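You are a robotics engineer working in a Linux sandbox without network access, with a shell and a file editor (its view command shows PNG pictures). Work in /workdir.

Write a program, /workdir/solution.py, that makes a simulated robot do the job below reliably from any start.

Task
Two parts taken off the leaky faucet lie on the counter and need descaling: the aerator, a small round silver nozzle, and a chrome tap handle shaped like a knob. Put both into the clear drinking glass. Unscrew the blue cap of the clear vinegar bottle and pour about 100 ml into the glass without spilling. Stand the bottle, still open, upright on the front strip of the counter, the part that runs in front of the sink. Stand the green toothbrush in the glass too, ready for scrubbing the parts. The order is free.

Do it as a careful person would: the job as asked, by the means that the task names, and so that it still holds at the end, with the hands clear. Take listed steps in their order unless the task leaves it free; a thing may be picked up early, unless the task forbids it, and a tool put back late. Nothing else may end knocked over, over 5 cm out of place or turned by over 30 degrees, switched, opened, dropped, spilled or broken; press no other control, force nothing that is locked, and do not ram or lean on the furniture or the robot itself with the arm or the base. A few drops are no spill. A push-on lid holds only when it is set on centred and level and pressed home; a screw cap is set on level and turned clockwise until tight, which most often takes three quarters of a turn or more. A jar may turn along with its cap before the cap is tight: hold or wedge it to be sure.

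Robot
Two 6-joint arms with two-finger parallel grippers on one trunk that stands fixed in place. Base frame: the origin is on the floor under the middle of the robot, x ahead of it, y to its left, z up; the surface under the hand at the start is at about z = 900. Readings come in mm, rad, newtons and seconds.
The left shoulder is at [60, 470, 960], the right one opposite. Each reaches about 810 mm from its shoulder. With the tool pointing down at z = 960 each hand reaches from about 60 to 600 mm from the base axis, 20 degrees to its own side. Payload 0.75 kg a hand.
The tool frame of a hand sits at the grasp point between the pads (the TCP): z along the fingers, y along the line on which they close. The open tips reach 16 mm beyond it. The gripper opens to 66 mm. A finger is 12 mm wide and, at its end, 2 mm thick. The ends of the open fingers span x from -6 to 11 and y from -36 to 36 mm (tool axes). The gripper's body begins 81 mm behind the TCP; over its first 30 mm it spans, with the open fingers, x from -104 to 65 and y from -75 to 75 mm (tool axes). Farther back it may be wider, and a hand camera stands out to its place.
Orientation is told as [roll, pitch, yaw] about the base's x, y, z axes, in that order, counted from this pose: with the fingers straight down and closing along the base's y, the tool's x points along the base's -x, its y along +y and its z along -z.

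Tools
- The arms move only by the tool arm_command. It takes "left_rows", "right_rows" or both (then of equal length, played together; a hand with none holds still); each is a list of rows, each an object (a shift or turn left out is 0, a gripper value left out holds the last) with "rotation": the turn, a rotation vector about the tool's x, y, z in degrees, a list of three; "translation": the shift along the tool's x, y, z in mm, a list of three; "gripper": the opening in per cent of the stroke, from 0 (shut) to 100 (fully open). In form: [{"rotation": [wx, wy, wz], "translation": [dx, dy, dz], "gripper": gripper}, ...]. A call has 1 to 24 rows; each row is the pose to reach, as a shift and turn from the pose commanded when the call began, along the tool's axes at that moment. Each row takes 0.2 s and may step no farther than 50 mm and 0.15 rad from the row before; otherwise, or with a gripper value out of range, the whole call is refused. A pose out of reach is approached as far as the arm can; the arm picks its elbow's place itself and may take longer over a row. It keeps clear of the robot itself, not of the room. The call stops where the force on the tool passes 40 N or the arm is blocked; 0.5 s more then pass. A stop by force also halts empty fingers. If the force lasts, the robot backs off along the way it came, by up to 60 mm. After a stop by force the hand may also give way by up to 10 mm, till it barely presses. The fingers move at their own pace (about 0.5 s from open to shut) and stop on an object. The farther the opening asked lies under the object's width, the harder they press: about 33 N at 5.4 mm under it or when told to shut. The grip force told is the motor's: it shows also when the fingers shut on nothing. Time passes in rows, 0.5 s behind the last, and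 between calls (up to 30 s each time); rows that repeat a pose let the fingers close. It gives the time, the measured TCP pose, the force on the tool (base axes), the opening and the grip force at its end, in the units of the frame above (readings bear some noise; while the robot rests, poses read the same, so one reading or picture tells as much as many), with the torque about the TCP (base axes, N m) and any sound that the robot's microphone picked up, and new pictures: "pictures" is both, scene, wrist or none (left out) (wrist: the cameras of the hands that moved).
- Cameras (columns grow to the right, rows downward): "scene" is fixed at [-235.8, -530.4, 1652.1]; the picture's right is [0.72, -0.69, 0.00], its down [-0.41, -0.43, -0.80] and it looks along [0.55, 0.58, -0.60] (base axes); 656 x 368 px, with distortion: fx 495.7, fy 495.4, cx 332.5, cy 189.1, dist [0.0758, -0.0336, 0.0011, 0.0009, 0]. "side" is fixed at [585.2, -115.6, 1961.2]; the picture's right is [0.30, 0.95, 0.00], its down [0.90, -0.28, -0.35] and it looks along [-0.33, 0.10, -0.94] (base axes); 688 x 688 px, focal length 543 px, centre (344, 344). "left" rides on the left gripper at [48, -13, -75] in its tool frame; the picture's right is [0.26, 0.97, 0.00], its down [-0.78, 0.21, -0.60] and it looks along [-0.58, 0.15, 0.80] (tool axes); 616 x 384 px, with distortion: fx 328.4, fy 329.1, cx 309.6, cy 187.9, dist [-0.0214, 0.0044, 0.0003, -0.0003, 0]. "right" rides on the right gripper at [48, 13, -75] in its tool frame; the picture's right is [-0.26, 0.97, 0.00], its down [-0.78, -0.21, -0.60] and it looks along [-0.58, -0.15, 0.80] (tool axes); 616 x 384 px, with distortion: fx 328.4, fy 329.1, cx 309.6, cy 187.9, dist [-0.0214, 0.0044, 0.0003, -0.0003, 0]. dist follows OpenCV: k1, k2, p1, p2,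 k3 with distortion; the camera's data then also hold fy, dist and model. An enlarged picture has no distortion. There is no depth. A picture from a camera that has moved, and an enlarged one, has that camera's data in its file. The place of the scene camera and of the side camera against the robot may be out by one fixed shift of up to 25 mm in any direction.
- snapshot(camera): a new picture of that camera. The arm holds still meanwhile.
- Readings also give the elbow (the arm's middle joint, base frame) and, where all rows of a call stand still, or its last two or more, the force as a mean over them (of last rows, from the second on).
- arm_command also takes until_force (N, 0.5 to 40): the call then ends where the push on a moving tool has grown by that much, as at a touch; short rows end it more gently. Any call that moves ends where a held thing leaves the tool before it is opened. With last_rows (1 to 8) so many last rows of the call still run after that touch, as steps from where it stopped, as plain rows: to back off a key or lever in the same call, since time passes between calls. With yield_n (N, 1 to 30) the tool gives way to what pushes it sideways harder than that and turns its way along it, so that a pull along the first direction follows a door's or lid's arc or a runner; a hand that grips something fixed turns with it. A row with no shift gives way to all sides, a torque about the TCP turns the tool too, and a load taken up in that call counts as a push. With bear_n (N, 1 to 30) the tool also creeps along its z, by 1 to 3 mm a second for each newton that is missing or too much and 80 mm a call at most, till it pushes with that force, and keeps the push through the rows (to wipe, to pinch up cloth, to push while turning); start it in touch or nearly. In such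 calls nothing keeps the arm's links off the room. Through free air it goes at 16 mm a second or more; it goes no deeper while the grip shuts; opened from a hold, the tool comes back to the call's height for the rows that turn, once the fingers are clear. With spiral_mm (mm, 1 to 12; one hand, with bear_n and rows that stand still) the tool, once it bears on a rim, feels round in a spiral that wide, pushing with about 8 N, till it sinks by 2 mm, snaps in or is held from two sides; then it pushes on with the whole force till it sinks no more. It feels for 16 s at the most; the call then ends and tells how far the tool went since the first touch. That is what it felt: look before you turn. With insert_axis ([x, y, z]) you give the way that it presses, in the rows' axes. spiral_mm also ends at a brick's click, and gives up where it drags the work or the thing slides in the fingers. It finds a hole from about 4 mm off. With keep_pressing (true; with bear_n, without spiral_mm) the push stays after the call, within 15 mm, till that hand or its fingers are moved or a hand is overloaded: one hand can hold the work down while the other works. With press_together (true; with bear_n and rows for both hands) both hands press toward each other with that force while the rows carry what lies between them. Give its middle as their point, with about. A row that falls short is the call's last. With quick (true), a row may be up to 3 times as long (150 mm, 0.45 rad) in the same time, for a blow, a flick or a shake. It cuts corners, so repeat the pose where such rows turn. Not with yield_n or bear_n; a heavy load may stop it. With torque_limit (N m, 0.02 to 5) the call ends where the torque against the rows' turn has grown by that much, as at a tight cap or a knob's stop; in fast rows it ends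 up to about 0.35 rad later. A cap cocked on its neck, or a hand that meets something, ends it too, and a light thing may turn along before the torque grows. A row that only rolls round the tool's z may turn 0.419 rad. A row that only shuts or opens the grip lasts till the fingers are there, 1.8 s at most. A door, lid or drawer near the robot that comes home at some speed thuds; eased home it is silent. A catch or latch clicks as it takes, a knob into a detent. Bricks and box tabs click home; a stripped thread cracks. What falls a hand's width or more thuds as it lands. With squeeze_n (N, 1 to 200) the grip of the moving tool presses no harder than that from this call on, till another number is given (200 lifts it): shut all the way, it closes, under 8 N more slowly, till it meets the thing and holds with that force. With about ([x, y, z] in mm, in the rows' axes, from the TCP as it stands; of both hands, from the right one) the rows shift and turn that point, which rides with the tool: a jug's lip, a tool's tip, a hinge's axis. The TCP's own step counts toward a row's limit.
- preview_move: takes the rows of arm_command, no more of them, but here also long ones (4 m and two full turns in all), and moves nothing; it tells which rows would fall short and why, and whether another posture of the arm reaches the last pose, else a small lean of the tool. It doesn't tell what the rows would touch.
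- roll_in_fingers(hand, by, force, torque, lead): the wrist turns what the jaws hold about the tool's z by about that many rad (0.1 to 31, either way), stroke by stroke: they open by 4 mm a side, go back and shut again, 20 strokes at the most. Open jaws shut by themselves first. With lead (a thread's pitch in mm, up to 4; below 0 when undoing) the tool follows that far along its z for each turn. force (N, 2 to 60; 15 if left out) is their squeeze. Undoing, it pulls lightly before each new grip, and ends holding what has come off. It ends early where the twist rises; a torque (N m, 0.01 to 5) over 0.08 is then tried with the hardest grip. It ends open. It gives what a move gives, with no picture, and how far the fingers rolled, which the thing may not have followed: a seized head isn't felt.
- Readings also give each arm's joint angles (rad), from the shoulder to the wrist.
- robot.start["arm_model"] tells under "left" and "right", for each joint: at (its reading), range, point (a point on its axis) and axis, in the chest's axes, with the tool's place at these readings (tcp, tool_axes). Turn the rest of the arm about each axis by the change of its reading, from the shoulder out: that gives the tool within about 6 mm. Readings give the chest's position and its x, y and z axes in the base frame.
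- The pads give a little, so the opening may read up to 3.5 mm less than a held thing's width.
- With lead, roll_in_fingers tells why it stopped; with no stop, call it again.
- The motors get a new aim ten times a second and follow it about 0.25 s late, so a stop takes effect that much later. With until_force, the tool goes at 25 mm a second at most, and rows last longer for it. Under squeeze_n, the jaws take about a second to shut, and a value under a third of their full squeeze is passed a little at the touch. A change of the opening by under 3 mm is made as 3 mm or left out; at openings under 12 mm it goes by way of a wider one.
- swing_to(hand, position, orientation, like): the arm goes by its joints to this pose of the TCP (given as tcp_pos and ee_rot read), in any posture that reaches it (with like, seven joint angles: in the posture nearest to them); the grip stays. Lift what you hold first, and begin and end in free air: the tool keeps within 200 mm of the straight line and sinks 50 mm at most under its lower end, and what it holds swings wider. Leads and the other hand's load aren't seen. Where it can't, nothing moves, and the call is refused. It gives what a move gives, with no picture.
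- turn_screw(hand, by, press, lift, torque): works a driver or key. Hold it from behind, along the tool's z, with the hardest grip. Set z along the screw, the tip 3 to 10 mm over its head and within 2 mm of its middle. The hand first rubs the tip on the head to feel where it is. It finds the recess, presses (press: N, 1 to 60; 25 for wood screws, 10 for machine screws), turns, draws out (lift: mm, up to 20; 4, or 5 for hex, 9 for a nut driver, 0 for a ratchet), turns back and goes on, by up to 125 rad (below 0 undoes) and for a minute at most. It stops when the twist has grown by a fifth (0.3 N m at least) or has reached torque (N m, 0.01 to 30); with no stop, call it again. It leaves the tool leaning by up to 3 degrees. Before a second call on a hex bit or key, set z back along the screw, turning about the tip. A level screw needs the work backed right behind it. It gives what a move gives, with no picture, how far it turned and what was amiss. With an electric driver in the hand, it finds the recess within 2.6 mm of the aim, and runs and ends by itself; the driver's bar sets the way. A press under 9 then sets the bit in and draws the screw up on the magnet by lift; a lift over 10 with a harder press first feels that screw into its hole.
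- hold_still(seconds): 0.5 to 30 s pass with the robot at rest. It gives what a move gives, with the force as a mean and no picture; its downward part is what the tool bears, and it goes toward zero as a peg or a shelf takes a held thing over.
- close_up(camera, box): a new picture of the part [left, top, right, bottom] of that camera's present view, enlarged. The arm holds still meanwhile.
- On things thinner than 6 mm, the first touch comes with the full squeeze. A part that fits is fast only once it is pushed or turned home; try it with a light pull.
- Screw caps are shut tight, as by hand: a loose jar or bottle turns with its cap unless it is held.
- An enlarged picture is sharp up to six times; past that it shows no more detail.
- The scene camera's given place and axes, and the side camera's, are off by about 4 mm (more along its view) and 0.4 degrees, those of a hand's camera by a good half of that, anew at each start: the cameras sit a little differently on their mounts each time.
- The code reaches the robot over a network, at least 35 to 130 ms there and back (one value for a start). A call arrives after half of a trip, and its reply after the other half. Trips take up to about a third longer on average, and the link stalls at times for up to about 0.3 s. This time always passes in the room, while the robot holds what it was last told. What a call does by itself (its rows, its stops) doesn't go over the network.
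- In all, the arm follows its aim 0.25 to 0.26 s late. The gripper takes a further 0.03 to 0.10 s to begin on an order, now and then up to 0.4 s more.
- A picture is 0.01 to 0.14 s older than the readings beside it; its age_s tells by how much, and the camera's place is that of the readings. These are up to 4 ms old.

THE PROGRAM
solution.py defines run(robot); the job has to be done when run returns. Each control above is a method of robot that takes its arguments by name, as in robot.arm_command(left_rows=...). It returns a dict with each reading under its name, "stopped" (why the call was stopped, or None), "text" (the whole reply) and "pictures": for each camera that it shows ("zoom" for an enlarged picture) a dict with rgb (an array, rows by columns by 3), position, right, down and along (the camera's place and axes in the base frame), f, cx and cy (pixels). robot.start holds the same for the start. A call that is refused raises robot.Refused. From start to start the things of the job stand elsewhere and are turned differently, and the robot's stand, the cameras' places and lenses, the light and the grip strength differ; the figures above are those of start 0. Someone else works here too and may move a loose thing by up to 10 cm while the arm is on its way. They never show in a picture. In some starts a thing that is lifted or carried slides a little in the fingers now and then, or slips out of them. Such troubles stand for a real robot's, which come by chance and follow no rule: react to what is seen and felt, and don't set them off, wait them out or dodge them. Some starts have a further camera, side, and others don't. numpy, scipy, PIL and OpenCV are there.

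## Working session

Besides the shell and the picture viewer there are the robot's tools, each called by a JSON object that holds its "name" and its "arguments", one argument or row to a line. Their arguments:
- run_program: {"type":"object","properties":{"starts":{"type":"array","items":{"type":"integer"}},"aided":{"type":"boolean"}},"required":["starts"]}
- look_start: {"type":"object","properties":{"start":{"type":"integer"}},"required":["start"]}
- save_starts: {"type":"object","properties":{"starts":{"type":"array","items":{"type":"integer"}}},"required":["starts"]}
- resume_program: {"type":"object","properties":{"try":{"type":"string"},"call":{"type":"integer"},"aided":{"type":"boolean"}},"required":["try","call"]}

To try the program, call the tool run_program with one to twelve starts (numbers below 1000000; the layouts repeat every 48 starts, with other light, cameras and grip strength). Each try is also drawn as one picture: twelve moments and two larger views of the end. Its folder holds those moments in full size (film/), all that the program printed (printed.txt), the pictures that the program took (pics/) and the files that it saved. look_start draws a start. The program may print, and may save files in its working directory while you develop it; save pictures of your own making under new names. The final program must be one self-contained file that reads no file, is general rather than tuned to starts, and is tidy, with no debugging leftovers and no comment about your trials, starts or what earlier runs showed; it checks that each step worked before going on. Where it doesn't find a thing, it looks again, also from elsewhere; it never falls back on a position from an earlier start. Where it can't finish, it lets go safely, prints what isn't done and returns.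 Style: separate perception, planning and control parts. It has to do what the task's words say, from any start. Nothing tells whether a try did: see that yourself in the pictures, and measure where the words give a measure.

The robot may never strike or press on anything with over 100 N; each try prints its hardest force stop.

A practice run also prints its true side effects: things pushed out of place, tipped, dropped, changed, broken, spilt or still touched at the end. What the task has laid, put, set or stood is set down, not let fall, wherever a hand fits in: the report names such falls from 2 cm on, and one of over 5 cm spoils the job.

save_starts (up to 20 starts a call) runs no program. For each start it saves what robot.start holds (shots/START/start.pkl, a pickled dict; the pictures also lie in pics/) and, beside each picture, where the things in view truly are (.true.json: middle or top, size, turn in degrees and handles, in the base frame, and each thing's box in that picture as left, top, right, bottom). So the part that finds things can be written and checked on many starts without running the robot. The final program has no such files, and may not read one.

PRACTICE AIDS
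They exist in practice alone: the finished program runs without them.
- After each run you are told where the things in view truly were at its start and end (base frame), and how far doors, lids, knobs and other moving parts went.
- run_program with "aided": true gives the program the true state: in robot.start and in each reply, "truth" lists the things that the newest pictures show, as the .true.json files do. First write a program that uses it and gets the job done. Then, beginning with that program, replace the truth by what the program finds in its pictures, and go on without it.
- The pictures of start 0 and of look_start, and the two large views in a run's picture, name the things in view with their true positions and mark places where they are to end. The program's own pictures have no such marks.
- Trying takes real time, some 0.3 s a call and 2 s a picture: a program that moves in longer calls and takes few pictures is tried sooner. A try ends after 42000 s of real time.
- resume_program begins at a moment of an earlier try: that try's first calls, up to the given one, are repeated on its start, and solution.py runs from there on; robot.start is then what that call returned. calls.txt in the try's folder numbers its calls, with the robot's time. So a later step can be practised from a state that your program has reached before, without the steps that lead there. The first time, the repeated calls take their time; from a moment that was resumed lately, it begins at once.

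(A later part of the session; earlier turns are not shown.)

```bash
cd /workdir && cat src/f_job.py
```

```text
# ======================================================================================
# The job
# ======================================================================================

READY = deg([0, -20, 60, 0, 100, 0])
SURVEY = deg([(45, -20, 70, -40, 90, -120), (85, 10, 60, -60, 80, -150), (55, -10, 50, -10, 50, -160),
              (55, -5, 40, 30, 75, 120), (55, -25, 55, -5, 80, 150), (30, -20, 95, 25, 45, 130),
              (5, 10, 45, 50, 75, 155), (0, -25, 45, 30, 100, 135)])
ASIDES = deg([(0, 0, 0, 0, 0, 0), (-8, 0, 0, 0, 0, 0), (0, 8, -8, 0, 6, 0)])
OVER_PARTS = 76.0   # mm over the glass's floor
FLOW = 13.0         # ml for each step of the pour
DRY, EMPTIED = deg([60, 98])    # tilts of the bottle at which nothing runs yet, and nothing is left
LOOK_SIZE = {"bottle": 45, "glass": 62, "aerator": 36, "knob": 42, "toothbrush": 62}


def need(option, what):
    if option.pose is None:
        raise NoRoom(f"there is no room to {what}")
    return option.pose


def sight_bottle(holder, watcher, blue):
    """The hold that the bottle is seen in by the other hand's camera, going by that blue part of its top."""
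    bottle = holder.pose @ holder.held.pose
    points = carry(bottle, blue)
    moved, share = fit_blue(watcher.zoom(points.mean(0), 55), points)
    if share < 0.35:
        raise Setback("the bottle's top is not to be seen")
    return Held("bottle", inv(holder.pose) @ shift(moved) @ bottle)


class Pour:
    """One hand tilts the bottle over the glass while the other one's camera watches the level rise."""

    def __init__(self, scene, arm, watcher, toward, side):
        self.scene, self.arm, self.watcher, self.toward, self.side = scene, arm, watcher, toward, side
        self.held, self.tilt = arm.held, 0.0

    def pose(self, tilt):
        return pouring(self.scene.things["glass"], self.held, self.toward, self.side, tilt)

    def tip(self, tilt, step):
        tilts = np.linspace(self.tilt, tilt, int(np.ceil(abs(tilt - self.tilt) / step - 0.01)) + 1)[1:]
        self.tilt = tilt
        self.arm.follow(self.arm.chain.solve(self.pose(tilts)))

    def look(self):
        """The ml that the glass shows."""
        glass = self.scene.things["glass"]
        view = self.watcher.zoom(place(glass) + UP * 62, 72)
        if find_ring(view, "glass", glass, 6) is None:
            raise Setback("the glass is no longer under the bottle")
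        poured, distinct = liquid_in(view, glass)
        return poured * (distinct > 0.018)

    def dose(self):
        """Pour the dose, in one go if all goes well, and top it up if the calm level is short."""
        self.tip(DRY, deg(3))
        self.arm.wait(1)
        self.held = sight_bottle(self.arm, self.watcher, BLUE_COLLAR)
        self.tip(DRY + deg(3), deg(3))
        poured = self.look()
        reached = self.tilt
        for _ in range(4):
            if poured > DOSE - 10 or reached >= EMPTIED:
                break
            if reached > self.tilt:
                self.tip(reached - deg(4), deg(1.5))
            self.bout(DOSE - poured)
            reached = self.tilt
            self.tip(reached - deg(4), deg(2))
            self.tip(reached - deg(9), deg(1.25))
            self.arm.wait(3)
            poured = self.look()
        print(f"The glass holds about {poured:.0f} ml.")
        if abs(poured - DOSE) > 25:
            raise DeadEnd("the glass does not hold the dose")

    def bout(self, lacking):
        """Tilt on, at a steady flow once it runs, till the level is about to reach the dose."""
        onset = None
        while self.tilt < EMPTIED:
            yields = (bottle_keeps(self.tilt) - bottle_keeps(self.tilt + deg(2))) / deg(2)
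            self.tip(self.tilt + min(FLOW / yields * (1.4 if onset is None else 1), deg(1.6)), deg(2))
            poured = self.look()
            if onset is None and poured > DOSE - lacking + 3:
                onset = self.tilt
            if onset is not None:
                reckoned = bottle_keeps(onset) - bottle_keeps(self.tilt)
                if poured > DOSE - min(13, lacking / 2) or reckoned > 1.5 * lacking + 10:
                    return

    def right(self):
        """Tilt back gently, and let the lip drip off over the glass on the way."""
        if self.arm.holds("bottle"):
            if self.tilt > DRY:
                self.tip(DRY, deg(1.5))
                self.arm.wait(1.5)
            self.held = self.arm.held
            self.tip(0.0, deg(3))


class Job:
    """The steps of the job. Each raises Setback where it fails, and can then be begun anew."""

    def __init__(self, robot):
        self.arms = [Arm(robot, hand) for hand in ("left", "right")]
        self.scene = Scene()
        self.asides = itertools.cycle(ASIDES)
        self.vouched = {}   # till when a search vouches for a thing's place, although close looks make nothing of it

    @property
    def planner(self):
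        return Planner(self.scene, self.arms)

    # Getting about

    def go(self, arm, q):
        if abs(arm.goal - q).max() > 1e-3:
            for via in self.planner.route(arm, q):
                if arm.holds("bottle"):
                    count = int(max(abs(via - arm.goal).max() / 0.07, norm(place(arm.chain.tool(via) - arm.pose)) / 20)) + 2
                    arm.follow(np.linspace(arm.goal, via, count)[1:])
                else:
                    arm.swing(via)

    def reach(self, arm, pose):
        self.go(arm, arm.chain.solve(pose))

    def park(self, arm):
        if not arm.held:
            self.go(arm, PARK)

    # Finding things

    def survey(self):
        """Look the counter over from high above, calibrate the arms and find everything."""
        views, aside = [], next(self.asides)
        for arm in self.arms:
            arm.swing(READY)
        for arm in self.arms:
            for q in (*SURVEY + aside, PARK):
                arm.swing(q)
                views.append(arm.look())
        self.scene.learn([arm.camera for arm in self.arms], views)
        for kind in THINGS:
            with suppress(Setback):
                self.locate(kind)

    def look_over(self):
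        """Pictures of the whole counter from the hands that are free, from other places each time."""
        views, aside = [], next(self.asides)
        for arm in self.arms:
            if not arm.held:
                self.park(self.planner.other(arm))
                for q in (*SURVEY + aside, PARK):
                    with suppress(NoPath):
                        if self.planner.room(arm).clearance(q) > 2 * MARGIN:
                            self.go(arm, q)
                            views.append(arm.look())
        return views

    def search(self, kind):
        """Find a thing that is not where it was."""
        views, before = [], self.scene.things.get(kind)
        for _ in ASIDES:
            views += self.look_over()
            if self.scene.find(kind, views):
                if before is not None and norm(place(self.scene.things[kind] - before)) < 6:
                    self.vouched[kind] = max(arm.clock for arm in self.arms) + 75
                return
        raise DeadEnd(f"the {kind} is nowhere to be seen")

    def locate(self, kind):
        if kind not in self.scene.things:
            self.search(kind)

    def sight(self, arm, kind):
        """Take a close look at the thing; gives how it has moved from where it was believed, or None if it is gone."""
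        before = self.scene.things[kind]
        arm.trim()
        if self.scene.refine(kind, arm.zoom(self.scene.landmark(kind), LOOK_SIZE[kind])):
            return self.scene.things[kind] @ inv(before)
        return np.eye(4) if arm.clock < self.vouched.get(kind, 0) else None

    # Picking and placing

    def home_in(self, arm, kind, way):
        """Go the way but for its last pose, correcting it by looks at the thing; gives the way, or None if it moved."""
        self.reach(arm, way[0])
        for index in range(len(way) - 1):
            if index:
                arm.glide(way[index], 12)
            if index < 2:
                moved = self.sight(arm, kind)
                if moved is None or norm(place(moved @ way[-1] - way[-1])) > 12:
                    arm.glide(way[0])
                    if moved is None:
                        self.search(kind)
                    return None
                way = moved @ way
        return way

    def take(self, kind):
        """Pick the thing up, unless it turns out to have moved."""
        self.locate(kind)
        arm, grasp, held = need(self.planner.grasp(kind), f"take the {kind}")
        self.park(self.planner.other(arm))
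        arm.grip(GAPE[kind])
        way = self.home_in(arm, kind, approach(held, grasp))
        if way is None:
            return
        arm.trim()
        if kind in ("aerator", "toothbrush"):
            arm.land(way[-1])
        else:
            arm.glide(way[-1], 6)
        arm.grip(0)
        arm.held = held
        arm.check_hold()
        del self.scene.things[kind]
        for stage in lifting(arm.chain, kind, arm.chain.tool(arm.goal)):
            arm.glide(stage, 8)
        arm.check_hold()

    def take_or_make_room(self, kind):
        try:
            self.take(kind)
        except NoRoom:
            blocker = self.planner.blocker(kind)
            if blocker is None:
                raise
            self.take(blocker)
            self.leave(blocker)

    def put(self, arm, pose):
        kind, held = arm.held.kind, arm.held
        self.reach(arm, raised(pose, LIFT[kind]))
        arm.check_hold()
        arm.land(pose)
        pose = shift(place(arm.pose) - place(pose)) @ pose
        thing = pose @ held.pose
        self.scene.things[kind] = standing(place(thing), azimuth(thing[:3, 0]))
        arm.release(GAPE[kind])
        for stage in departure(held, pose)[1:]:
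            arm.glide(stage, 8)
        if kind == "bottle" and self.sight(arm, kind) is None:
            self.search(kind)

    def hand_over(self, giver, pose):
        """Pass the toothbrush from hand to hand."""
        taker = self.planner.other(giver)
        self.reach(giver, pose)
        taker.grip(50)
        self.reach(taker, approach(RECEIVED, receiving(taker, giver.pose @ giver.held.pose))[0])
        self.sight_brush(giver, taker)
        for stage in approach(RECEIVED, receiving(taker, giver.pose @ giver.held.pose))[2:]:
            taker.glide(stage, 8)
        taker.trim()
        taker.grip(0)
        taker.held = RECEIVED
        taker.check_hold()
        giver.release(GAPE["toothbrush"])
        giver.glide(departure(RECEIVED, pose)[1], 8)
        taker.check_hold()

    @staticmethod
    def sight_brush(holder, watcher):
        """Correct how the toothbrush sits in the hand, by the other hand's camera; gives how far its tail was off."""
        holder.trim()
        before = holder.held.pose
        held, fit = fit_brush(watcher.zoom(place(holder.pose @ before), 85), holder.pose, before)
        if fit < 0.4:
            raise Setback("the toothbrush is not to be seen in the hand")
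        holder.held = Held("toothbrush", held)
        return norm(carry(held, TAIL) - carry(before, TAIL))

    def fetch(self, kind):
        """The arm that holds the thing such that it can use it; the thing is passed on if need be."""
        for other in {arm.held.kind for arm in self.arms if arm.held} - {kind}:
            self.leave(other)
        self.locate("glass")
        for _ in range(7):
            arm = next((arm for arm in self.arms if arm.holds(kind)), None)
            if arm is None:
                self.take_or_make_room(kind)
                continue
            direct = self.planner.use(arm, arm.held)
            passed = self.planner.pass_on(arm, arm.held) if direct.merit < -15 else NO_OPTION
            if passed.merit > direct.merit:
                self.park(self.planner.other(arm))
                (self.hand_over if kind == "toothbrush" else self.put)(arm, passed.pose)
            elif direct.pose is None:
                self.leave(kind)
            else:
                return arm
        raise Setback(f"the {kind} could not be taken")

    def watch(self, arm, way, height):
        """Take the arm to the start of its way and the other camera to the glass; tells whether the glass is there."""
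        watcher, glass = self.planner.other(arm), self.scene.things["glass"]
        self.park(watcher)
        watcher.grip(OPEN)
        self.reach(arm, way[0])
        self.go(watcher, self.planner.viewpoint(watcher, height, arm.chain.solve(way)))
        moved = self.sight(watcher, "glass")
        if moved is None:
            self.search("glass")
        return moved is not None and norm(place(moved @ glass - glass)) < 12

    def bring(self, kind, height):
        """Hold the thing over the glass, with the other hand watching; gives the arm and its way into the glass."""
        for _ in range(4):
            arm = self.fetch(kind)
            glass, way = self.scene.things["glass"], insertion(arm.held, self.planner.use(arm, arm.held).pose)
            if self.watch(arm, np.array([way[0], *between(*way, 45)]), height):
                arm.check_hold()
                return arm, self.scene.things["glass"] @ inv(glass) @ way
        raise Setback("the glass does not stay in its place")

    # The steps

    def uncap(self):
        """Hold the bottle out to the other hand, which twists the cap off; after a setback the bottle is taken anew."""
        if not self.scene.capped:
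            return
        self.leave("bottle")
        holder = self.fetch("bottle")
        turner = self.planner.other(holder)
        self.park(turner)
        self.reach(holder, need(self.planner.station(holder, holder.held), "open the bottle"))
        holder.trim()
        turner.grip(GAPE["cap"])
        self.reach(turner, self.planner.cap_grasp(turner, holder.pose @ holder.held.pose) @ shift(-UP * 55))
        for _ in range(2):
            turner.trim()
            holder.held = sight_bottle(holder, turner, BLUE_LID)
            grasp = self.planner.cap_grasp(turner, holder.pose @ holder.held.pose)
            turner.glide(grasp @ shift(-UP * 25), 10)
        for stroke in range(4):
            turner.screw(grasp @ shift(-UP * (25 if stroke == 0 else 0)), 2.4)
            turner.glide(grasp @ spin(2, 2.4), 6)
            turner.trim()
            turner.grip(0)
            turner.held = Held("cap", shift(UP * 18) @ spin(1, np.pi))
            turner.check_hold()
            turner.screw(grasp @ shift(-UP * 2.5), -2.6)
            if self.comes_off(holder, turner):
                self.scene.capped = False
                turner.glide(turner.chain.tool(turner.goal) @ shift(-UP * 30), 8)
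                turner.check_hold()
                return
            turner.glide(grasp @ shift(-UP * 2.5) @ spin(2, -2.6), 5)
            turner.release(GAPE["cap"])
        raise Setback("the cap does not come off")

    @staticmethod
    def comes_off(holder, turner):
        """Pull lightly at the cap, and tell whether it leaves the bottle."""
        holder.wait(0.5)
        before = norm(place(turner.pose - holder.pose))
        turner.glide(turner.pose @ shift(-UP * 20), 4)
        holder.wait(0.5)
        return norm(place(turner.pose - holder.pose)) - before > 10

    def leave(self, kind):
        """Set the thing down for good, if a hand holds it."""
        for arm in self.arms:
            if arm.holds(kind):
                self.park(self.planner.other(arm))
                self.put(arm, need(self.planner.rest(arm, arm.held), f"set the {kind} down"))

    def line_up(self):
        """Bring the open bottle over the glass, with the other hand's camera watching both."""
        for _ in range(4):
            arm = self.fetch("bottle")
            pour = Pour(self.scene, arm, self.planner.other(arm), *self.planner.pour(arm, arm.held).pose)
            if self.watch(arm, pour.pose(POUR_TILTS), 105):
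                return pour
        raise Setback("the glass does not stay in its place")

    def pour(self):
        if self.scene.capped:
            raise DeadEnd("the bottle is still shut")
        pour = self.line_up()
        try:
            pour.dose()
        finally:
            pour.right()

    def drop(self, kind):
        """Reach into the glass with the part, as deep as the fingers go, and let go of it."""
        arm, (above, inside) = self.bring(kind, 105)
        watcher, glass = self.planner.other(arm), self.scene.things["glass"]
        arm.glide(above)
        arm.trim()
        before = watcher.zoom(place(glass) + UP * 50, 70)
        arm.glide(inside, 6)
        arm.check_hold()
        if norm(arm.miss) > 8:
            raise Setback(f"the {kind} does not go into the glass")
        arm.release(arm.width + 9)
        arm.glide(above, 8)
        arm.wait(2)
        view = watcher.zoom(place(glass) + UP * 50, 70)
        if area_in(view, changes(view, before), glass, 50) < 25:
            raise Setback(f"the {kind} is not to be seen in the glass")

    def offer_brush(self):
        """Hold the toothbrush upright over the glass, and see how it sits in the hand; gives the arm."""
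        for _ in range(4):
            arm = self.bring("toothbrush", 135)[0]
            if self.sight_brush(arm, self.planner.other(arm)) < 15:
                return arm
        raise Setback("the toothbrush cannot be lined up with the glass")

    @staticmethod
    def probe(arm, pose):
        """Lower the toothbrush toward the pose till it meets something; gives its tail's height over the glass's floor."""
        arm.glide(raised(pose, OVER_PARTS), 6)
        arm.trim()
        arm.sink(OVER_PARTS + 16, 4)
        return carry(arm.pose @ arm.held.pose, TAIL)[0, 2] - GLASS_FLOOR

    def stand_brush(self):
        """Feel along the glass's wall for a gap beside the parts, and let go of the toothbrush there."""
        arm = self.offer_brush()
        watcher, glass = self.planner.other(arm), self.scene.things["glass"]
        tail = carry(arm.pose @ arm.held.pose, TAIL)[0]
        middle = shift(place(glass) + UP * (GLASS_FLOOR - COUNTER) - tail) @ arm.pose
        arm.glide(raised(middle, 115), 8)
        arm.trim()
        arm.glide(raised(middle, OVER_PARTS), 6)
        gaps = []
        for angle in deg([0, 180, 90, 270, 45, 225, 135, 315]):
            pose = shift(heading(facing(middle) + angle) * (24.5 - 2.5 * abs(np.sin(angle)))) @ middle
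            gaps.append((self.probe(arm, pose), pose))
            if gaps[-1][0] < 17:
                break
            arm.glide(raised(pose, OVER_PARTS), 6)
        else:
            if self.probe(arm, min(gaps, key=lambda gap: gap[0])[1]) > 32:
                raise Setback("the toothbrush finds no gap beside the parts")
        arm.relax()
        arm.release(arm.width + 12)
        arm.release(GAPE["toothbrush"])
        arm.glide(arm.chain.tool(arm.goal) @ shift(-UP * 55), 5)
        arm.wait(2)
        view = watcher.zoom(place(glass) + UP * 75, 90)
        if area_in(view, view.tint(1) > 0.1, glass, 110) < 80:
            raise Setback("the toothbrush is not to be seen in the glass")

    # Setbacks

    def recover(self):
        """Open hands that have no proper hold, and draw the arms back from whatever they are near, empty ones first."""
        for arm in self.arms:
            with suppress(Setback):
                arm.wait(1)
                if arm.held and (not arm.has_hold() or arm.holds("cap") and self.scene.capped):
                    arm.release(max(arm.width + 9, WIDTH[arm.held.kind][1]))
                elif not arm.held and arm.width < 20:
                    arm.release(GAPE["toothbrush"])
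        for arm in sorted(self.arms, key=lambda arm: (bool(arm.held), -place(arm.pose)[2])):
            with suppress(Setback):
                for _ in range(6):
                    if self.planner.room(arm).clearance(arm.goal) > MARGIN:
                        break
                    pose = arm.chain.tool(arm.goal)
                    arm.glide(raised(pose, 25) if arm.held else pose @ shift(-UP * 25), 8)
                self.park(arm)

    def attempt(self, step, *things):
        """Do the step, beginning it anew after a setback; tells whether it got done."""
        for _ in range(6):
            try:
                step(*things)
                return True
            except Exception as setback:    # whatever went wrong, the hands must not be left in the midst of it
                print(f"Setback: {setback}.")
                self.recover()
                if isinstance(setback, DeadEnd):
                    break
        return False

    def let_down(self, arm):
        """Lower what the hand holds onto the counter right under it, and let go."""
        if arm.held:
            kind, (x, _, z) = arm.held.kind, place(arm.pose)
            if not (40 < x - self.scene.edge < 230 and arm.sink(z - COUNTER, 6)):
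                raise Setback(f"the {kind} is not over the counter")
            arm.relax()
            arm.release(GAPE[kind])

    def clear_hands(self):
        """Set down what the hands hold; tells whether they are then empty."""
        for arm in self.arms:
            if arm.held and not self.attempt(self.leave, arm.held.kind):
                self.attempt(self.let_down, arm)
        return not any(arm.held for arm in self.arms)

    def withdraw(self):
        for arm in self.arms:
            self.park(arm)


def run(robot):
    job, undone = Job(robot), []
    if not job.attempt(job.survey):
        print("Nothing is done: the things on the counter were not found.")
        return
    able = True
    for task, *step in (("unscrewing the cap", job.uncap), ("setting the cap down", job.leave, "cap"),
                        ("pouring the vinegar", job.pour), ("standing the bottle in front of the sink", job.leave, "bottle"),
                        ("putting the aerator into the glass", job.drop, "aerator"),
                        ("putting the tap handle into the glass", job.drop, "knob"),
                        ("standing the toothbrush in the glass", job.stand_brush)):
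        if not (able and job.attempt(*step)):
            undone.append(task)
            able = able and job.clear_hands()
    job.attempt(job.withdraw)
    print("Not done: " + "; ".join(undone) + "." if undone else "The job is done.")
```

```bash
cd /workdir && cat build.py && cat src/a_head.py src/e_arm.py
```

```text
from spy import source
open('/workdir/solution.py','w').write(source())
"""Descaling job: vinegar, two faucet parts and a toothbrush go into a drinking glass.

The program has four parts. Perception finds the things in the hand cameras' pictures and
calibrates the arms on them. Planning picks hands, grasps and paths that keep clear of what
stands on the counter. Control moves the soft arms. The job strings these together and checks
each step. Lengths are in mm, angles in rad, poses are 4 x 4 matrices in the base frame.
"""
import copy
import itertools
import warnings
from collections import namedtuple
from contextlib import suppress
from functools import cached_property, lru_cache, partial

import cv2
import numpy as np
from scipy import ndimage
from scipy.optimize import least_squares
from scipy.spatial import cKDTree
from scipy.spatial.distance import cdist
from scipy.spatial.transform import Rotation

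deg = np.radians

COUNTER = 900.0
OPEN = 66.0
PAD = np.array([3.0, 0.0, 12.0])    # the point between the fingertips, in the tool's frame

# Solids of revolution are given as (height, radius) rows.
GLASS = np.array([(0, 31.0), (110, 36.0)])
GLASS_WALL = 2.7
GLASS_FLOOR = COUNTER + 15.5
RIM = COUNTER + 110
BOTTLE = np.array([(0, 32.5), (135, 32.5), (145, 31), (157, 25.7), (167, 21.5), (177, 17.5), (187, 14.3),
                   (199, 14.3), (200, 16), (221, 16)])
CAP = np.array([(0, 16.0), (15, 16.0), (16, 15.0)])
AERATOR = np.array([(0, 12.5), (10, 12.5)])
KNOB = np.array([(0, 19.0), (40, 16.0), (48, 15.0)])
FIN = 29.0              # the knob's pointer, from its axis
BRUSH = (-58.0, 132.0)  # the toothbrush's tail and head, from the middle of its green grip
TAIL = np.array([(BRUSH[0], 0, 4.0)])
CAP_MIDDLE = 213.0      # heights on the bottle
COLLAR = 200.3
NECK = 190.0
MOUTH = 218.0
CAP_TOP = 221.0
NECK_RADIUS = 12.5
DOSE = 100.0            # ml


class Setback(Exception):
    """A step cannot go on as planned."""


class NoPath(Setback):
    """An arm cannot get to where it was to go; it has not moved."""


class NoRoom(Setback):
    """The planner sees no way to do something."""


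class DeadEnd(Setback):
    """Beginning the step anew would not help."""


# ======================================================================================
# Geometry and kinematics
# ======================================================================================

UP = np.array([0.0, 0.0, 1.0])


def norm(v):
    return np.linalg.norm(v, axis=-1)


def unit(v):
    return np.asarray(v, float) / norm(v)[..., None]


def wrap(angle):
    return (angle + np.pi) % (2 * np.pi) - np.pi


def heading(angle):
    """Level unit vector(s) at that azimuth."""
    return np.stack([np.cos(angle), np.sin(angle), np.zeros_like(angle)], -1)


def azimuth(v):
    return np.arctan2(v[..., 1], v[..., 0])


def spin(axis, angle):
    """Pose(s) turned about the x, y or z axis (0, 1, 2)."""
    angle = np.asarray(angle, float)
    pose = np.zeros(angle.shape + (4, 4)) + np.eye(4)
    i, j = (axis + 1) % 3, (axis + 2) % 3
    pose[..., i, i] = pose[..., j, j] = np.cos(angle)
    pose[..., j, i] = np.sin(angle)
    pose[..., i, j] = -np.sin(angle)
    return pose


def shift(v):
    v = np.asarray(v, float)
    pose = np.zeros(v.shape[:-1] + (4, 4)) + np.eye(4)
    pose[..., :3, 3] = v
    return pose


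def turn(rotvec):
    pose = np.eye(4)
    pose[:3, :3] = Rotation.from_rotvec(rotvec).as_matrix()
    return pose


def rotvec(pose):
    return Rotation.from_matrix(pose[..., :3, :3]).as_rotvec()


def place(pose):
    return pose[..., :3, 3]


def carry(pose, points):
    """The points (n x 3) of a body at the given pose(s)."""
    return points @ np.swapaxes(pose[..., :3, :3], -1, -2) + pose[..., None, :3, 3]


def attitude(toward, lean, roll=0.0):
    """A tool that leans from straight down toward an azimuth and is then rolled about its z."""
    return spin(2, toward) @ spin(1, np.pi - np.asarray(lean)) @ spin(2, roll)


def between(start, end, step, angle_step=0.08):
    """Poses on the straight line from start (left out) to end."""
    move, rotation = place(end) - place(start), rotvec(inv(start) @ end)
    count = int(max(norm(move) / step, norm(rotation) / angle_step)) + 1
    return np.array([shift(move * t) @ start @ turn(rotation * t) for t in np.arange(1, count + 1) / count])


def grid(*values):
    """All combinations of the values, as one flat array each."""
    return [a.ravel() for a in np.meshgrid(*values, indexing="ij")]


def lathe(profile, count=16):
    """Points on a solid of revolution that stands on the origin."""
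    levels = np.union1d(profile[:, 0], np.arange(*profile[[0, -1], 0], 12))
    height, angle = grid(levels, np.arange(count) * 2 * np.pi / count)
    return heading(angle) * np.interp(height, *profile.T)[:, None] + UP * height[:, None]


def inv(pose):
    back = shift(-(place(pose)[..., None, :] @ pose[..., :3, :3])[..., 0, :])
    back[..., :3, :3] = np.swapaxes(pose[..., :3, :3], -1, -2)
    return back


def standing(point, toward=0.0):
    """The pose(s) of a thing that stands on the counter under the point."""
    return shift(point * [1, 1, 0] + UP * COUNTER) @ spin(2, toward)


def lies(pose):
    return pose[2, 2] < 0.5


# A thing's origin is on the counter, under its axis; its x points along the pointer or to the brush's head.
SHAPES = {
    "bottle": lathe(BOTTLE),
    "glass": lathe(GLASS, 20),
    "cap": lathe(CAP, 8),
    "aerator": lathe(AERATOR, 8),
    "knob": np.vstack([lathe(KNOB, 12), [(22, 0, 40), (FIN, 0, 42), (FIN, 0, 47)]]),
    "toothbrush": np.stack(grid(np.linspace(*BRUSH, 20), [-6.0, 6.0], [1.0, 14.0]), -1),
}
LYING = shift((-24, 0, 17)) @ spin(1, np.pi / 2)    # the knob fallen over toward x, from the counter under its middle
JOINTS = [0, 1, 3, 4, 5, 6]     # the third entry of the robot's joint lists does not move


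class Chain:
    """Closed-form kinematics of one arm.

    `error` holds what the six joint readings fall short by, then the turn and the shift by which
    the arm's foot sits off its given place.
    """

    def __init__(self, model, chest):
        points, at = np.array(model["point"])[JOINTS] + chest, np.array(model["at"])[JOINTS]
        self.limits = np.array(model["range"])[JOINTS]
        self.shoulder = points[1]
        upper = points[2] - points[1]
        self.upper = norm(upper)
        self.fore = norm(points[4] - points[2])
        self.hand = norm(model["tcp"] + chest - points[4])
        axes = np.array(model["axis"])[JOINTS]
        self.signs = np.ones(6)
        self.signs[[0, 3, 5]] = np.sign([axes[0] @ UP, axes[3] @ (points[4] - points[2]), axes[5] @ model["tool_axes"][2]])
        self.crank = np.arctan2(upper @ heading(self.signs[0] * at[0]), upper[2]) - at[1]
        self.error = np.zeros(12)

    def foot(self, error):
        return shift(self.shoulder + error[9:12]) @ turn(error[6:9])

    def frames(self, q, error=None):
        """Poses of shoulder, elbow, wrist and tool at the joint readings q."""
        error = self.error if error is None else error
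        a = np.moveaxis((q + error[:6]) * self.signs, -1, 0)
        shoulder = self.foot(error) @ spin(2, a[0]) @ spin(1, a[1] + self.crank)
        elbow = shoulder @ shift(UP * self.upper) @ spin(1, a[2] - self.crank)
        wrist = elbow @ shift(UP * self.fore) @ spin(2, a[3])
        return shoulder, elbow, wrist, wrist @ spin(1, a[4]) @ spin(2, a[5]) @ shift(UP * self.hand)

    def tool(self, q, error=None):
        return self.frames(q, error)[3]

    def as_read(self, q):
        return self.tool(q, np.zeros(12))

    def solve(self, pose):
        """Joint readings for the pose(s), elbow up and forearm unflipped; NaN where out of reach."""
        pose = inv(self.foot(self.error)) @ pose
        wrist = place(pose) - self.hand * pose[..., :3, 2]
        span, toward = norm(wrist), azimuth(wrist)
        with np.errstate(invalid="ignore"):
            bend = np.arccos((span ** 2 - self.upper ** 2 - self.fore ** 2) / (2 * self.upper * self.fore))
        upper = np.arccos(wrist[..., 2] / span) - np.arctan2(self.fore * np.sin(bend), self.upper + self.fore * np.cos(bend))
        rest = spin(1, -upper - bend) @ spin(2, -toward) @ pose
        along, across = rest[..., 0, 2], rest[..., 1, 2]
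        twist = np.arctan2(along * across, along ** 2 + 1e-4)
        pitch = np.arctan2(along * np.cos(twist) + across * np.sin(twist), rest[..., 2, 2])
        rest = spin(1, -pitch) @ spin(2, -twist) @ rest
        roll = np.arctan2(rest[..., 1, 0], rest[..., 0, 0])
        angles = np.stack([toward, upper - self.crank, bend + self.crank, twist, pitch, roll], -1)
        q = wrap(angles * self.signs - self.error[:6])
        inside = ((q > self.limits[:, 0] + 0.06) & (q < self.limits[:, 1] - 0.06)).all(-1)
        return np.where((inside & (span < self.upper + self.fore - 11))[..., None], q, np.nan)

    def toward(self, point):
        """Azimuth of the arm's plane through the point(s)."""
        foot = self.foot(self.error)
        return azimuth(heading(azimuth((point - place(foot)) @ foot[:3, :3])) @ foot[:3, :3].T)


# ======================================================================================
# Control
# ======================================================================================

class Arm:
    """One arm with its gripper and camera. The aim leads the soft joints by their sag and friction."""

    def __init__(self, robot, hand):
        self.robot, self.hand = robot, hand
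        self.chain = Chain(robot.start["arm_model"][hand], np.array(robot.start["chest position"]))
        self.side = np.sign(self.chain.shoulder[1])
        self.read(robot.start)
        self.aim = self.goal = self.q
        self.held = None
        self.camera = Camera(self.chain, robot.start["pictures"][hand], self.q)

    def read(self, reply):
        self.q = np.array(reply[self.hand + "_joint angles"])[JOINTS]
        self.width = reply[self.hand + "_grip_width"]
        self.clock = reply["clock"]

    @property
    def pose(self):
        return self.chain.tool(self.q)

    @property
    def miss(self):
        """Where the TCP is, seen from where it was sent."""
        return place(self.pose) - place(self.chain.tool(self.goal))

    def holds(self, kind):
        return bool(self.held) and self.held.kind == kind

    def give(self, q):
        """Sag and friction band of the joints at q."""
        shoulder, elbow, wrist, tool = self.chain.frames(q)
        pivots = np.array([place(frame) for frame in (shoulder, shoulder, elbow, wrist, wrist, wrist)])
        axes = np.array([UP, shoulder[:3, 1], elbow[:3, 1], wrist[:3, 2], wrist[:3, 1], tool[:3, 2]])
        masses = [((pivots[1] + pivots[2]) / 2, [0, 0.8, 0, 0, 0, 0]), ((pivots[2] + pivots[4]) / 2, [0, 0.8, 0.8, 0, 0, 0]),
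                  ((pivots[4] + place(tool)) / 2, [0, 0.9, 0.9, 0.9, 0.9, 0]), (place(tool), 0.38 * self.holds("bottle"))]
        gravity = -9.81e-3 * UP
        torque = self.chain.signs * sum((np.cross(centre - pivots, gravity) * axes).sum(1) * mass for centre, mass in masses)
        sag = np.array([0, 0.114, 0, 0, 0, 0]) + torque * [0, 0.169, 0.11, 0.455, 0.255, 0]
        friction = np.array([0.22, 0.527, 0, 0.25, 0.27, 0.25]) + abs(torque) * [0, 0.088, 0.11, 0, 0, 0]
        return deg(sag), deg(np.maximum(friction, 0.05))

    def lead(self, path):
        """The aims that make the joints follow the path."""
        q, aims = self.q, []
        sag, friction = self.give(q)
        play = np.clip((self.aim - q + sag) / friction, -1, 1)
        for following in path:
            play = np.clip(play + (following - q) / deg(0.1), -1, 1)
            sag, friction = self.give(following)
            aims.append(following - sag + friction * play)
            q = following
        return aims

    def send(self, aims, opening=None):
        steps, last = [], self.aim
        for aim in aims:
            step = inv(self.chain.as_read(last)) @ self.chain.as_read(aim)
            count = int(max(norm(place(step)) / 44, norm(rotvec(step)) / 0.14)) + 1
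            steps += list(np.linspace(last, aim, count + 1)[1:])
            last = aim
        for first in range(0, len(steps), 24):
            batch = np.array(steps[first:first + 24])
            rows = [{"translation": place(pose).tolist(), "rotation": np.degrees(rotvec(pose)).tolist()}
                    for pose in inv(self.chain.as_read(self.aim)) @ self.chain.as_read(batch)]
            if opening is not None:
                rows = [dict(row, gripper=float(np.clip(100 * opening / OPEN, 0, 100))) for row in rows]
            try:
                reply = self.robot.arm_command(**{self.hand + "_rows": rows})
            except self.robot.Refused as refusal:
                self.goal = self.q
                raise Setback(f"the {self.hand} arm refused: {refusal}") from refusal
            self.finish(reply, batch[-1])

    def finish(self, reply, aim):
        self.read(reply)
        self.aim = aim
        if reply["stopped"]:
            self.aim = self.goal = self.q
            raise Setback(f"the {self.hand} arm stopped: {reply['stopped']}")
        if any("out of reach" in key for key in reply):
            self.aim = self.goal = self.q
            with suppress(self.robot.Refused):
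                self.read(self.swing_to(self.aim))
            raise Setback(f"the {self.hand} arm fell short of a pose")

    def follow(self, path, opening=None):
        """Run through the joint path, one row for each of its points."""
        if np.isnan(path).any():
            raise Setback(f"a pose is out of the {self.hand} arm's reach")
        self.goal = path[-1]
        self.send(self.lead(path), opening)

    def swing_to(self, aim):
        pose = self.chain.as_read(aim)
        with warnings.catch_warnings():
            warnings.simplefilter("ignore")
            angles = Rotation.from_matrix((pose @ spin(1, np.pi))[:3, :3]).as_euler("xyz")
        return self.robot.swing_to(hand=self.hand, position=place(pose).tolist(), orientation=angles.tolist(),
                                   like=np.insert(aim, 2, 0).tolist())

    def swing(self, q):
        """Go to q by the joints, which also works where the wrist passes through straight; in halves if refused."""
        aim = self.lead([q])[0]
        try:
            reply = self.swing_to(aim)
        except self.robot.Refused:
            if abs(q - self.goal).max() < 0.2:
                return self.follow(np.linspace(self.goal, q, 5)[1:])
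            self.swing((self.goal + q) / 2)
            return self.swing(q)
        self.goal = q
        self.finish(reply, aim)
        self.wait(0.8)

    def glide(self, pose, step=15.0):
        """Move the tool on a straight line to the pose."""
        self.follow(self.chain.solve(between(self.chain.tool(self.goal), pose, step)))

    def screw(self, pose, roll):
        """Glide to the pose rolled about its z by that angle, the long way round if need be."""
        start = self.chain.tool(self.goal)
        first = azimuth((inv(pose) @ start)[:3, 0])
        shares = np.linspace(0, 1, int(abs(roll - first) / 0.13) + 2)[1:]
        poses = shift(place(start - pose) * (1 - shares[:, None])) @ pose @ spin(2, first + shares * (roll - first))
        self.follow(self.chain.solve(poses))

    def trim(self, tolerance=1.0):
        """Work off what the joints are still short of their goal."""
        for _ in range(3):
            short = self.goal - self.q
            if norm(self.miss) < tolerance and abs(short).max() < deg(0.4):
                return
            sag, friction = self.give(self.goal)
            lead = self.aim - self.q + sag
            lead = np.where(np.sign(short) * lead > 0.8 * friction, lead, 0.8 * np.sign(short) * friction)
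            self.send([np.where(abs(short) > deg([0.07, 0.07, 0.07, 0.2, 0.15, 0.2]), self.goal - sag + lead, self.aim)] * 2)

    def sink(self, most, step=3.0):
        """Lower the tool till it stays behind its goal, as on touching; tells whether it did within `most` mm."""
        for _ in range(int(np.ceil(most / step))):
            self.glide(raised(self.chain.tool(self.goal), -step))
            if self.miss[2] > 4:
                return True
        return False

    def land(self, pose):
        """Come down on the counter at the pose."""
        self.glide(raised(pose, 20 if self.held else 7), 8)
        self.trim()
        if self.miss[2] > 5:
            raise Setback(f"something is under the {self.hand} hand")
        if not self.sink(45):
            raise Setback(f"the {self.hand} hand did not meet the counter")
        self.relax()

    def relax(self):
        """Stay where the arm has got to, resting lightly on what it has met."""
        sag, friction = self.give(self.q)
        self.goal = self.q
        self.send([self.q - sag + 0.4 * friction * np.sign(sag) * [0, 1, 1, 0, 0, 0]] * 2)

    def grip(self, opening):
        self.send([self.aim] * 2, opening)

    def release(self, opening):
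        self.held = None
        self.grip(opening)
        self.wait(0.5)

    def has_hold(self):
        low, high = WIDTH[self.held.kind]
        return low < self.width < high

    def check_hold(self):
        if not self.has_hold():
            raise Setback(f"the {self.hand} hand has no hold on the {self.held.kind}")

    def wait(self, seconds):
        self.read(self.robot.hold_still(seconds=seconds))

    def look(self):
        return View(self.camera, self.robot.snapshot(camera=self.hand)["pictures"][self.hand], self.q)

    def zoom(self, point, half):
        """An enlarged picture of what lies within `half` mm of the point."""
        lens, local = self.camera.lens, carry(inv(self.camera.pose(self.q)), point[None])[0]
        middle, reach = lens.pixels(local), half * lens.focal[0] * norm(local) / local[2] ** 2
        box = np.clip([middle - reach, middle + reach], 0, lens.size)
        if local[2] < 30 or (box[1] - box[0]).min() < 20:
            return self.look()
        return View(self.camera, self.robot.close_up(camera=self.hand, box=box.ravel().tolist())["pictures"]["zoom"], self.q)
```

```bash
cd /workdir && export OMP_NUM_THREADS=1 OPENBLAS_NUM_THREADS=1 && cp -r src src_old6 && sed -i 's/DOSE - min(13, lacking \/ 2)/DOSE - min(15, lacking \/ 2)/' src/f_job.py && python build.py && python -c "import solution; print('ok', solution.run)" && wc -l solution.py && grep -n "open(\|pickle\|imwrite\|truth" solution.py
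```

```text
ok <function run at 0x7f82b98fc5e0>
2072 solution.py
```

{"name": "run_program", "arguments": {
  "starts": [200,301,402,503,604,705]
}}

```text
start 200: the program ran to its end; ended at 492 s after 391 calls; force stops 0; side effects: none; picture: runs/039_start200/film.png
truly, at the start (base frame, mm): aerator middle [310.0, -10.0, 905.0], turned 180.0 degrees; glass middle [468.0, -98.0, 955.0], turned 147.0 degrees; cold tap handle middle [309.0, -173.0, 924.0], turned -139.0 degrees; vinegar bottle middle [428.0, 212.0, 1009.0], turned -62.0 degrees; counter front strip top [385.0, 100.0, 900.0], turned -90.0 degrees; toothbrush middle [337.0, 382.0, 908.0], turned -39.0 degrees; vinegar bottle cap middle [428.0, 212.0, 1113.0], turned -62.0 degrees
truly, at the end (base frame, mm): aerator middle [471.0, -90.0, 921.0], turned 149.0 degrees; glass middle [468.0, -98.0, 955.0], turned 146.0 degrees; cold tap handle middle [467.0, -92.0, 940.0], turned -145.0 degrees; vinegar bottle middle [452.0, 219.0, 1009.0], turned -58.0 degrees; counter front strip top [385.0, 100.0, 900.0], turned -90.0 degrees; toothbrush middle [448.0, -110.0, 1002.0], turned -178.0 degrees
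truly, parts that move: spout outlet turns from 0 (shut) to 0 (open) degrees: 0 at the start, 0 to 0 on the way, 0 at the end; swing spout turns from -60 (shut) to 60 (open) degrees: 17 at the start, 17 to 17 on the way, 17 at the end; left sink cupboard door turns from 0 (shut) to 100 (open) degrees: 0 at the start, 0 to 0 on the way, 0 at the end
The glass holds about 93 ml.
The job is done.

start 301: the program ran to its end; ended at 504 s after 398 calls; force stops 0; side effects: none; picture: runs/039_start301/film.png
truly, at the start (base frame, mm): aerator middle [541.0, -292.0, 905.0], turned -136.0 degrees; glass middle [553.0, -15.0, 955.0], turned 170.0 degrees; cold tap handle middle [508.0, -223.0, 924.0], turned 54.0 degrees; vinegar bottle middle [514.0, 110.0, 1009.0], turned -121.0 degrees; counter front strip top [485.0, -100.0, 900.0], turned -90.0 degrees; toothbrush middle [536.0, 295.0, 908.0], turned 93.0 degrees; scrubbing brush middle [660.0, 455.0, 942.0], turned -87.0 degrees; vinegar bottle cap middle [514.0, 110.0, 1113.0], turned -121.0 degrees
truly, at the end (base frame, mm): aerator middle [556.0, 1.0, 921.0], turned -147.0 degrees; glass middle [553.0, -15.0, 955.0], turned 171.0 degrees; cold tap handle middle [545.0, -10.0, 947.0], turned 69.0 degrees; vinegar bottle middle [556.0, 105.0, 1009.0], turned -116.0 degrees; counter front strip top [485.0, -100.0, 900.0], turned -90.0 degrees; toothbrush middle [568.0, -1.0, 1011.0], turned 132.0 degrees
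truly, parts that move: right unit drawer slides from 0 (shut) to 495 (open) mm: 0 at the start, 0 to 0 on the way, 0 at the end; right sink cupboard door turns from 0 (shut) to 100 (open) degrees: 0 at the start, 0 to 0 on the way, 0 at the end; top left unit drawer slides from 0 (shut) to 495 (open) mm: 0 at the start, 0 to 0 on the way, 0 at the end
The glass holds about 107 ml.
The job is done.

start 402: the program ran to its end; ended at 590 s after 426 calls; force stops 0; side effects: vinegar tipped; picture: runs/039_start402/film.png
truly, at the start (base frame, mm): aerator middle [628.0, -374.0, 905.0], turned -122.0 degrees; glass middle [644.0, -103.0, 955.0], turned -109.0 degrees; cold tap handle middle [501.0, -132.0, 924.0], turned -15.0 degrees; vinegar bottle middle [540.0, 54.0, 1009.0], turned -141.0 degrees; counter front strip top [535.0, -150.0, 900.0], turned -90.0 degrees; toothbrush middle [490.0, 301.0, 908.0], turned 63.0 degrees
truly, at the end (base frame, mm): aerator middle [656.0, -93.0, 921.0], turned -109.0 degrees; glass middle [644.0, -103.0, 955.0], turned -109.0 degrees; cold tap handle middle [641.0, -106.0, 947.0], turned 48.0 degrees; vinegar bottle middle [617.0, 229.0, 933.0], turned 148.0 degrees; counter front strip top [535.0, -150.0, 900.0], turned -90.0 degrees; toothbrush middle [657.0, -89.0, 1021.0], turned 173.0 degrees
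truly, parts that move: spout outlet turns from 0 (shut) to 0 (open) degrees: 0 at the start, 0 to 0 on the way, 0 at the end; right sink cupboard door turns from 0 (shut) to 100 (open) degrees: 0 at the start, 0 to 0 on the way, 0 at the end; swing spout turns from -60 (shut) to 60 (open) degrees: 17 at the start, 17 to 17 on the way, 17 at the end; top left unit drawer slides from 0 (shut) to 495 (open) mm: 0 at the start, 0 to 0 on the way, 0 at the end
Setback: something is under the left hand.
Setback: something is under the left hand.
Setback: something is under the left hand.
Setback: something is under the left hand.
Setback: something is under the left hand.
Setback: something is under the left hand.
Setback: something is under the left hand.
Setback: something is under the left hand.
Setback: something is under the left hand.
Setback: something is under the left hand.
Setback: something is under the left hand.
Setback: something is under the left hand.
Setback: the bottle is still shut.
Not done: unscrewing the cap; pouring the vinegar.

start 503: the program ran to its end; ended at 669 s after 548 calls; force stops 0; side effects: none; picture: runs/039_start503/film.png
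truly, at the start (base frame, mm): aerator middle [323.0, -53.0, 905.0], turned -21.0 degrees; glass middle [451.0, -105.0, 955.0], turned 124.0 degrees; cold tap handle middle [378.0, -195.0, 924.0], turned -111.0 degrees; vinegar bottle middle [377.0, 209.0, 1009.0], turned 83.0 degrees; counter front strip top [385.0, 50.0, 900.0], turned -90.0 degrees; toothbrush middle [426.0, 496.0, 908.0], turned -125.0 degrees; vinegar bottle cap middle [377.0, 209.0, 1113.0], turned 83.0 degrees; scrubbing brush middle [560.0, 542.0, 942.0], turned -87.0 degrees
truly, at the end (base frame, mm): aerator middle [463.0, -95.0, 921.0], turned -23.0 degrees; glass middle [450.0, -105.0, 955.0], turned 124.0 degrees; cold tap handle middle [445.0, -100.0, 945.0], turned -109.0 degrees; vinegar bottle middle [465.0, 258.0, 1009.0], turned 101.0 degrees; counter front strip top [385.0, 50.0, 900.0], turned -90.0 degrees; toothbrush middle [429.0, -114.0, 1001.0], turned 178.0 degrees
truly, parts that move: spout outlet turns from 0 (shut) to 0 (open) degrees: 0 at the start, 0 to 0 on the way, 0 at the end; swing spout turns from -60 (shut) to 60 (open) degrees: 17 at the start, 17 to 17 on the way, 17 at the end
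Setback: the right arm stopped: stopped in row 10 (right hand): the held thing left the tool; the commanded pose is now the measured one.
The glass holds about 114 ml.
Setback: the right arm stopped: stopped in row 5 (right hand): the held thing left the tool; the commanded pose is now the measured one.
The job is done.

start 604: the program ran to its end; ended at 512 s after 420 calls; force stops 0; side effects: none; picture: runs/039_start604/film.png
truly, at the start (base frame, mm): aerator middle [535.0, -253.0, 905.0], turned -124.0 degrees; glass middle [405.0, 2.0, 955.0], turned -110.0 degrees; cold tap handle middle [398.0, -137.0, 924.0], turned 116.0 degrees; vinegar bottle middle [427.0, 100.0, 1009.0], turned -81.0 degrees; counter front strip top [435.0, -50.0, 900.0], turned -90.0 degrees; toothbrush middle [529.0, 180.0, 908.0], turned 75.0 degrees; scrubbing brush middle [610.0, 437.0, 942.0], turned -87.0 degrees; vinegar bottle cap middle [427.0, 100.0, 1113.0], turned -81.0 degrees
truly, at the end (base frame, mm): aerator middle [417.0, -7.0, 921.0], turned -94.0 degrees; glass middle [405.0, 2.0, 955.0], turned -110.0 degrees; cold tap handle middle [399.0, 0.0, 945.0], turned 85.0 degrees; vinegar bottle middle [380.0, 130.0, 1009.0], turned -39.0 degrees; counter front strip top [435.0, -50.0, 900.0], turned -90.0 degrees; toothbrush middle [387.0, 27.0, 1004.0], turned 166.0 degrees
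truly, parts that move: right unit drawer slides from 0 (shut) to 495 (open) mm: 0 at the start, 0 to 0 on the way, 0 at the end; spout outlet turns from 0 (shut) to 0 (open) degrees: 0 at the start, 0 to 0 on the way, 0 at the end; o-rings drawer slides from 0 (shut) to 115 (open) mm: 0 at the start, 0 to 0 on the way, 0 at the end
The glass holds about 108 ml.
The job is done.

start 705: the program ran to its end; ended at 487 s after 406 calls; force stops 0; side effects: none; picture: runs/039_start705/film.png
truly, at the start (base frame, mm): aerator middle [452.0, -241.0, 905.0], turned -58.0 degrees; glass middle [455.0, -108.0, 955.0], turned 136.0 degrees; cold tap handle middle [559.0, -205.0, 924.0], turned -99.0 degrees; vinegar bottle middle [485.0, 38.0, 1009.0], turned -7.0 degrees; counter front strip top [435.0, -150.0, 900.0], turned -90.0 degrees; toothbrush middle [493.0, 201.0, 908.0], turned 64.0 degrees; scrubbing brush middle [610.0, 419.0, 942.0], turned -87.0 degrees
truly, at the end (base frame, mm): aerator middle [463.0, -96.0, 921.0], turned -37.0 degrees; glass middle [455.0, -108.0, 955.0], turned 136.0 degrees; cold tap handle middle [450.0, -106.0, 944.0], turned -93.0 degrees; vinegar bottle middle [512.0, 18.0, 1009.0], turned -6.0 degrees; counter front strip top [435.0, -150.0, 900.0], turned -90.0 degrees; toothbrush middle [469.0, -88.0, 1003.0], turned 88.0 degrees
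truly, parts that move: right sink cupboard door turns from 0 (shut) to 100 (open) degrees: 0 at the start, 0 to 0 on the way, 0 at the end; spout outlet turns from 0 (shut) to 0 (open) degrees: 0 at the start, 0 to 0 on the way, 0 at the end; swing spout turns from -60 (shut) to 60 (open) degrees: 17 at the start, 17 to 17 on the way, 17 at the end; top left unit drawer slides from 0 (shut) to 495 (open) mm: 0 at the start, 0 to 0 on the way, 0 at the end
The glass holds about 99 ml.
The job is done.
```

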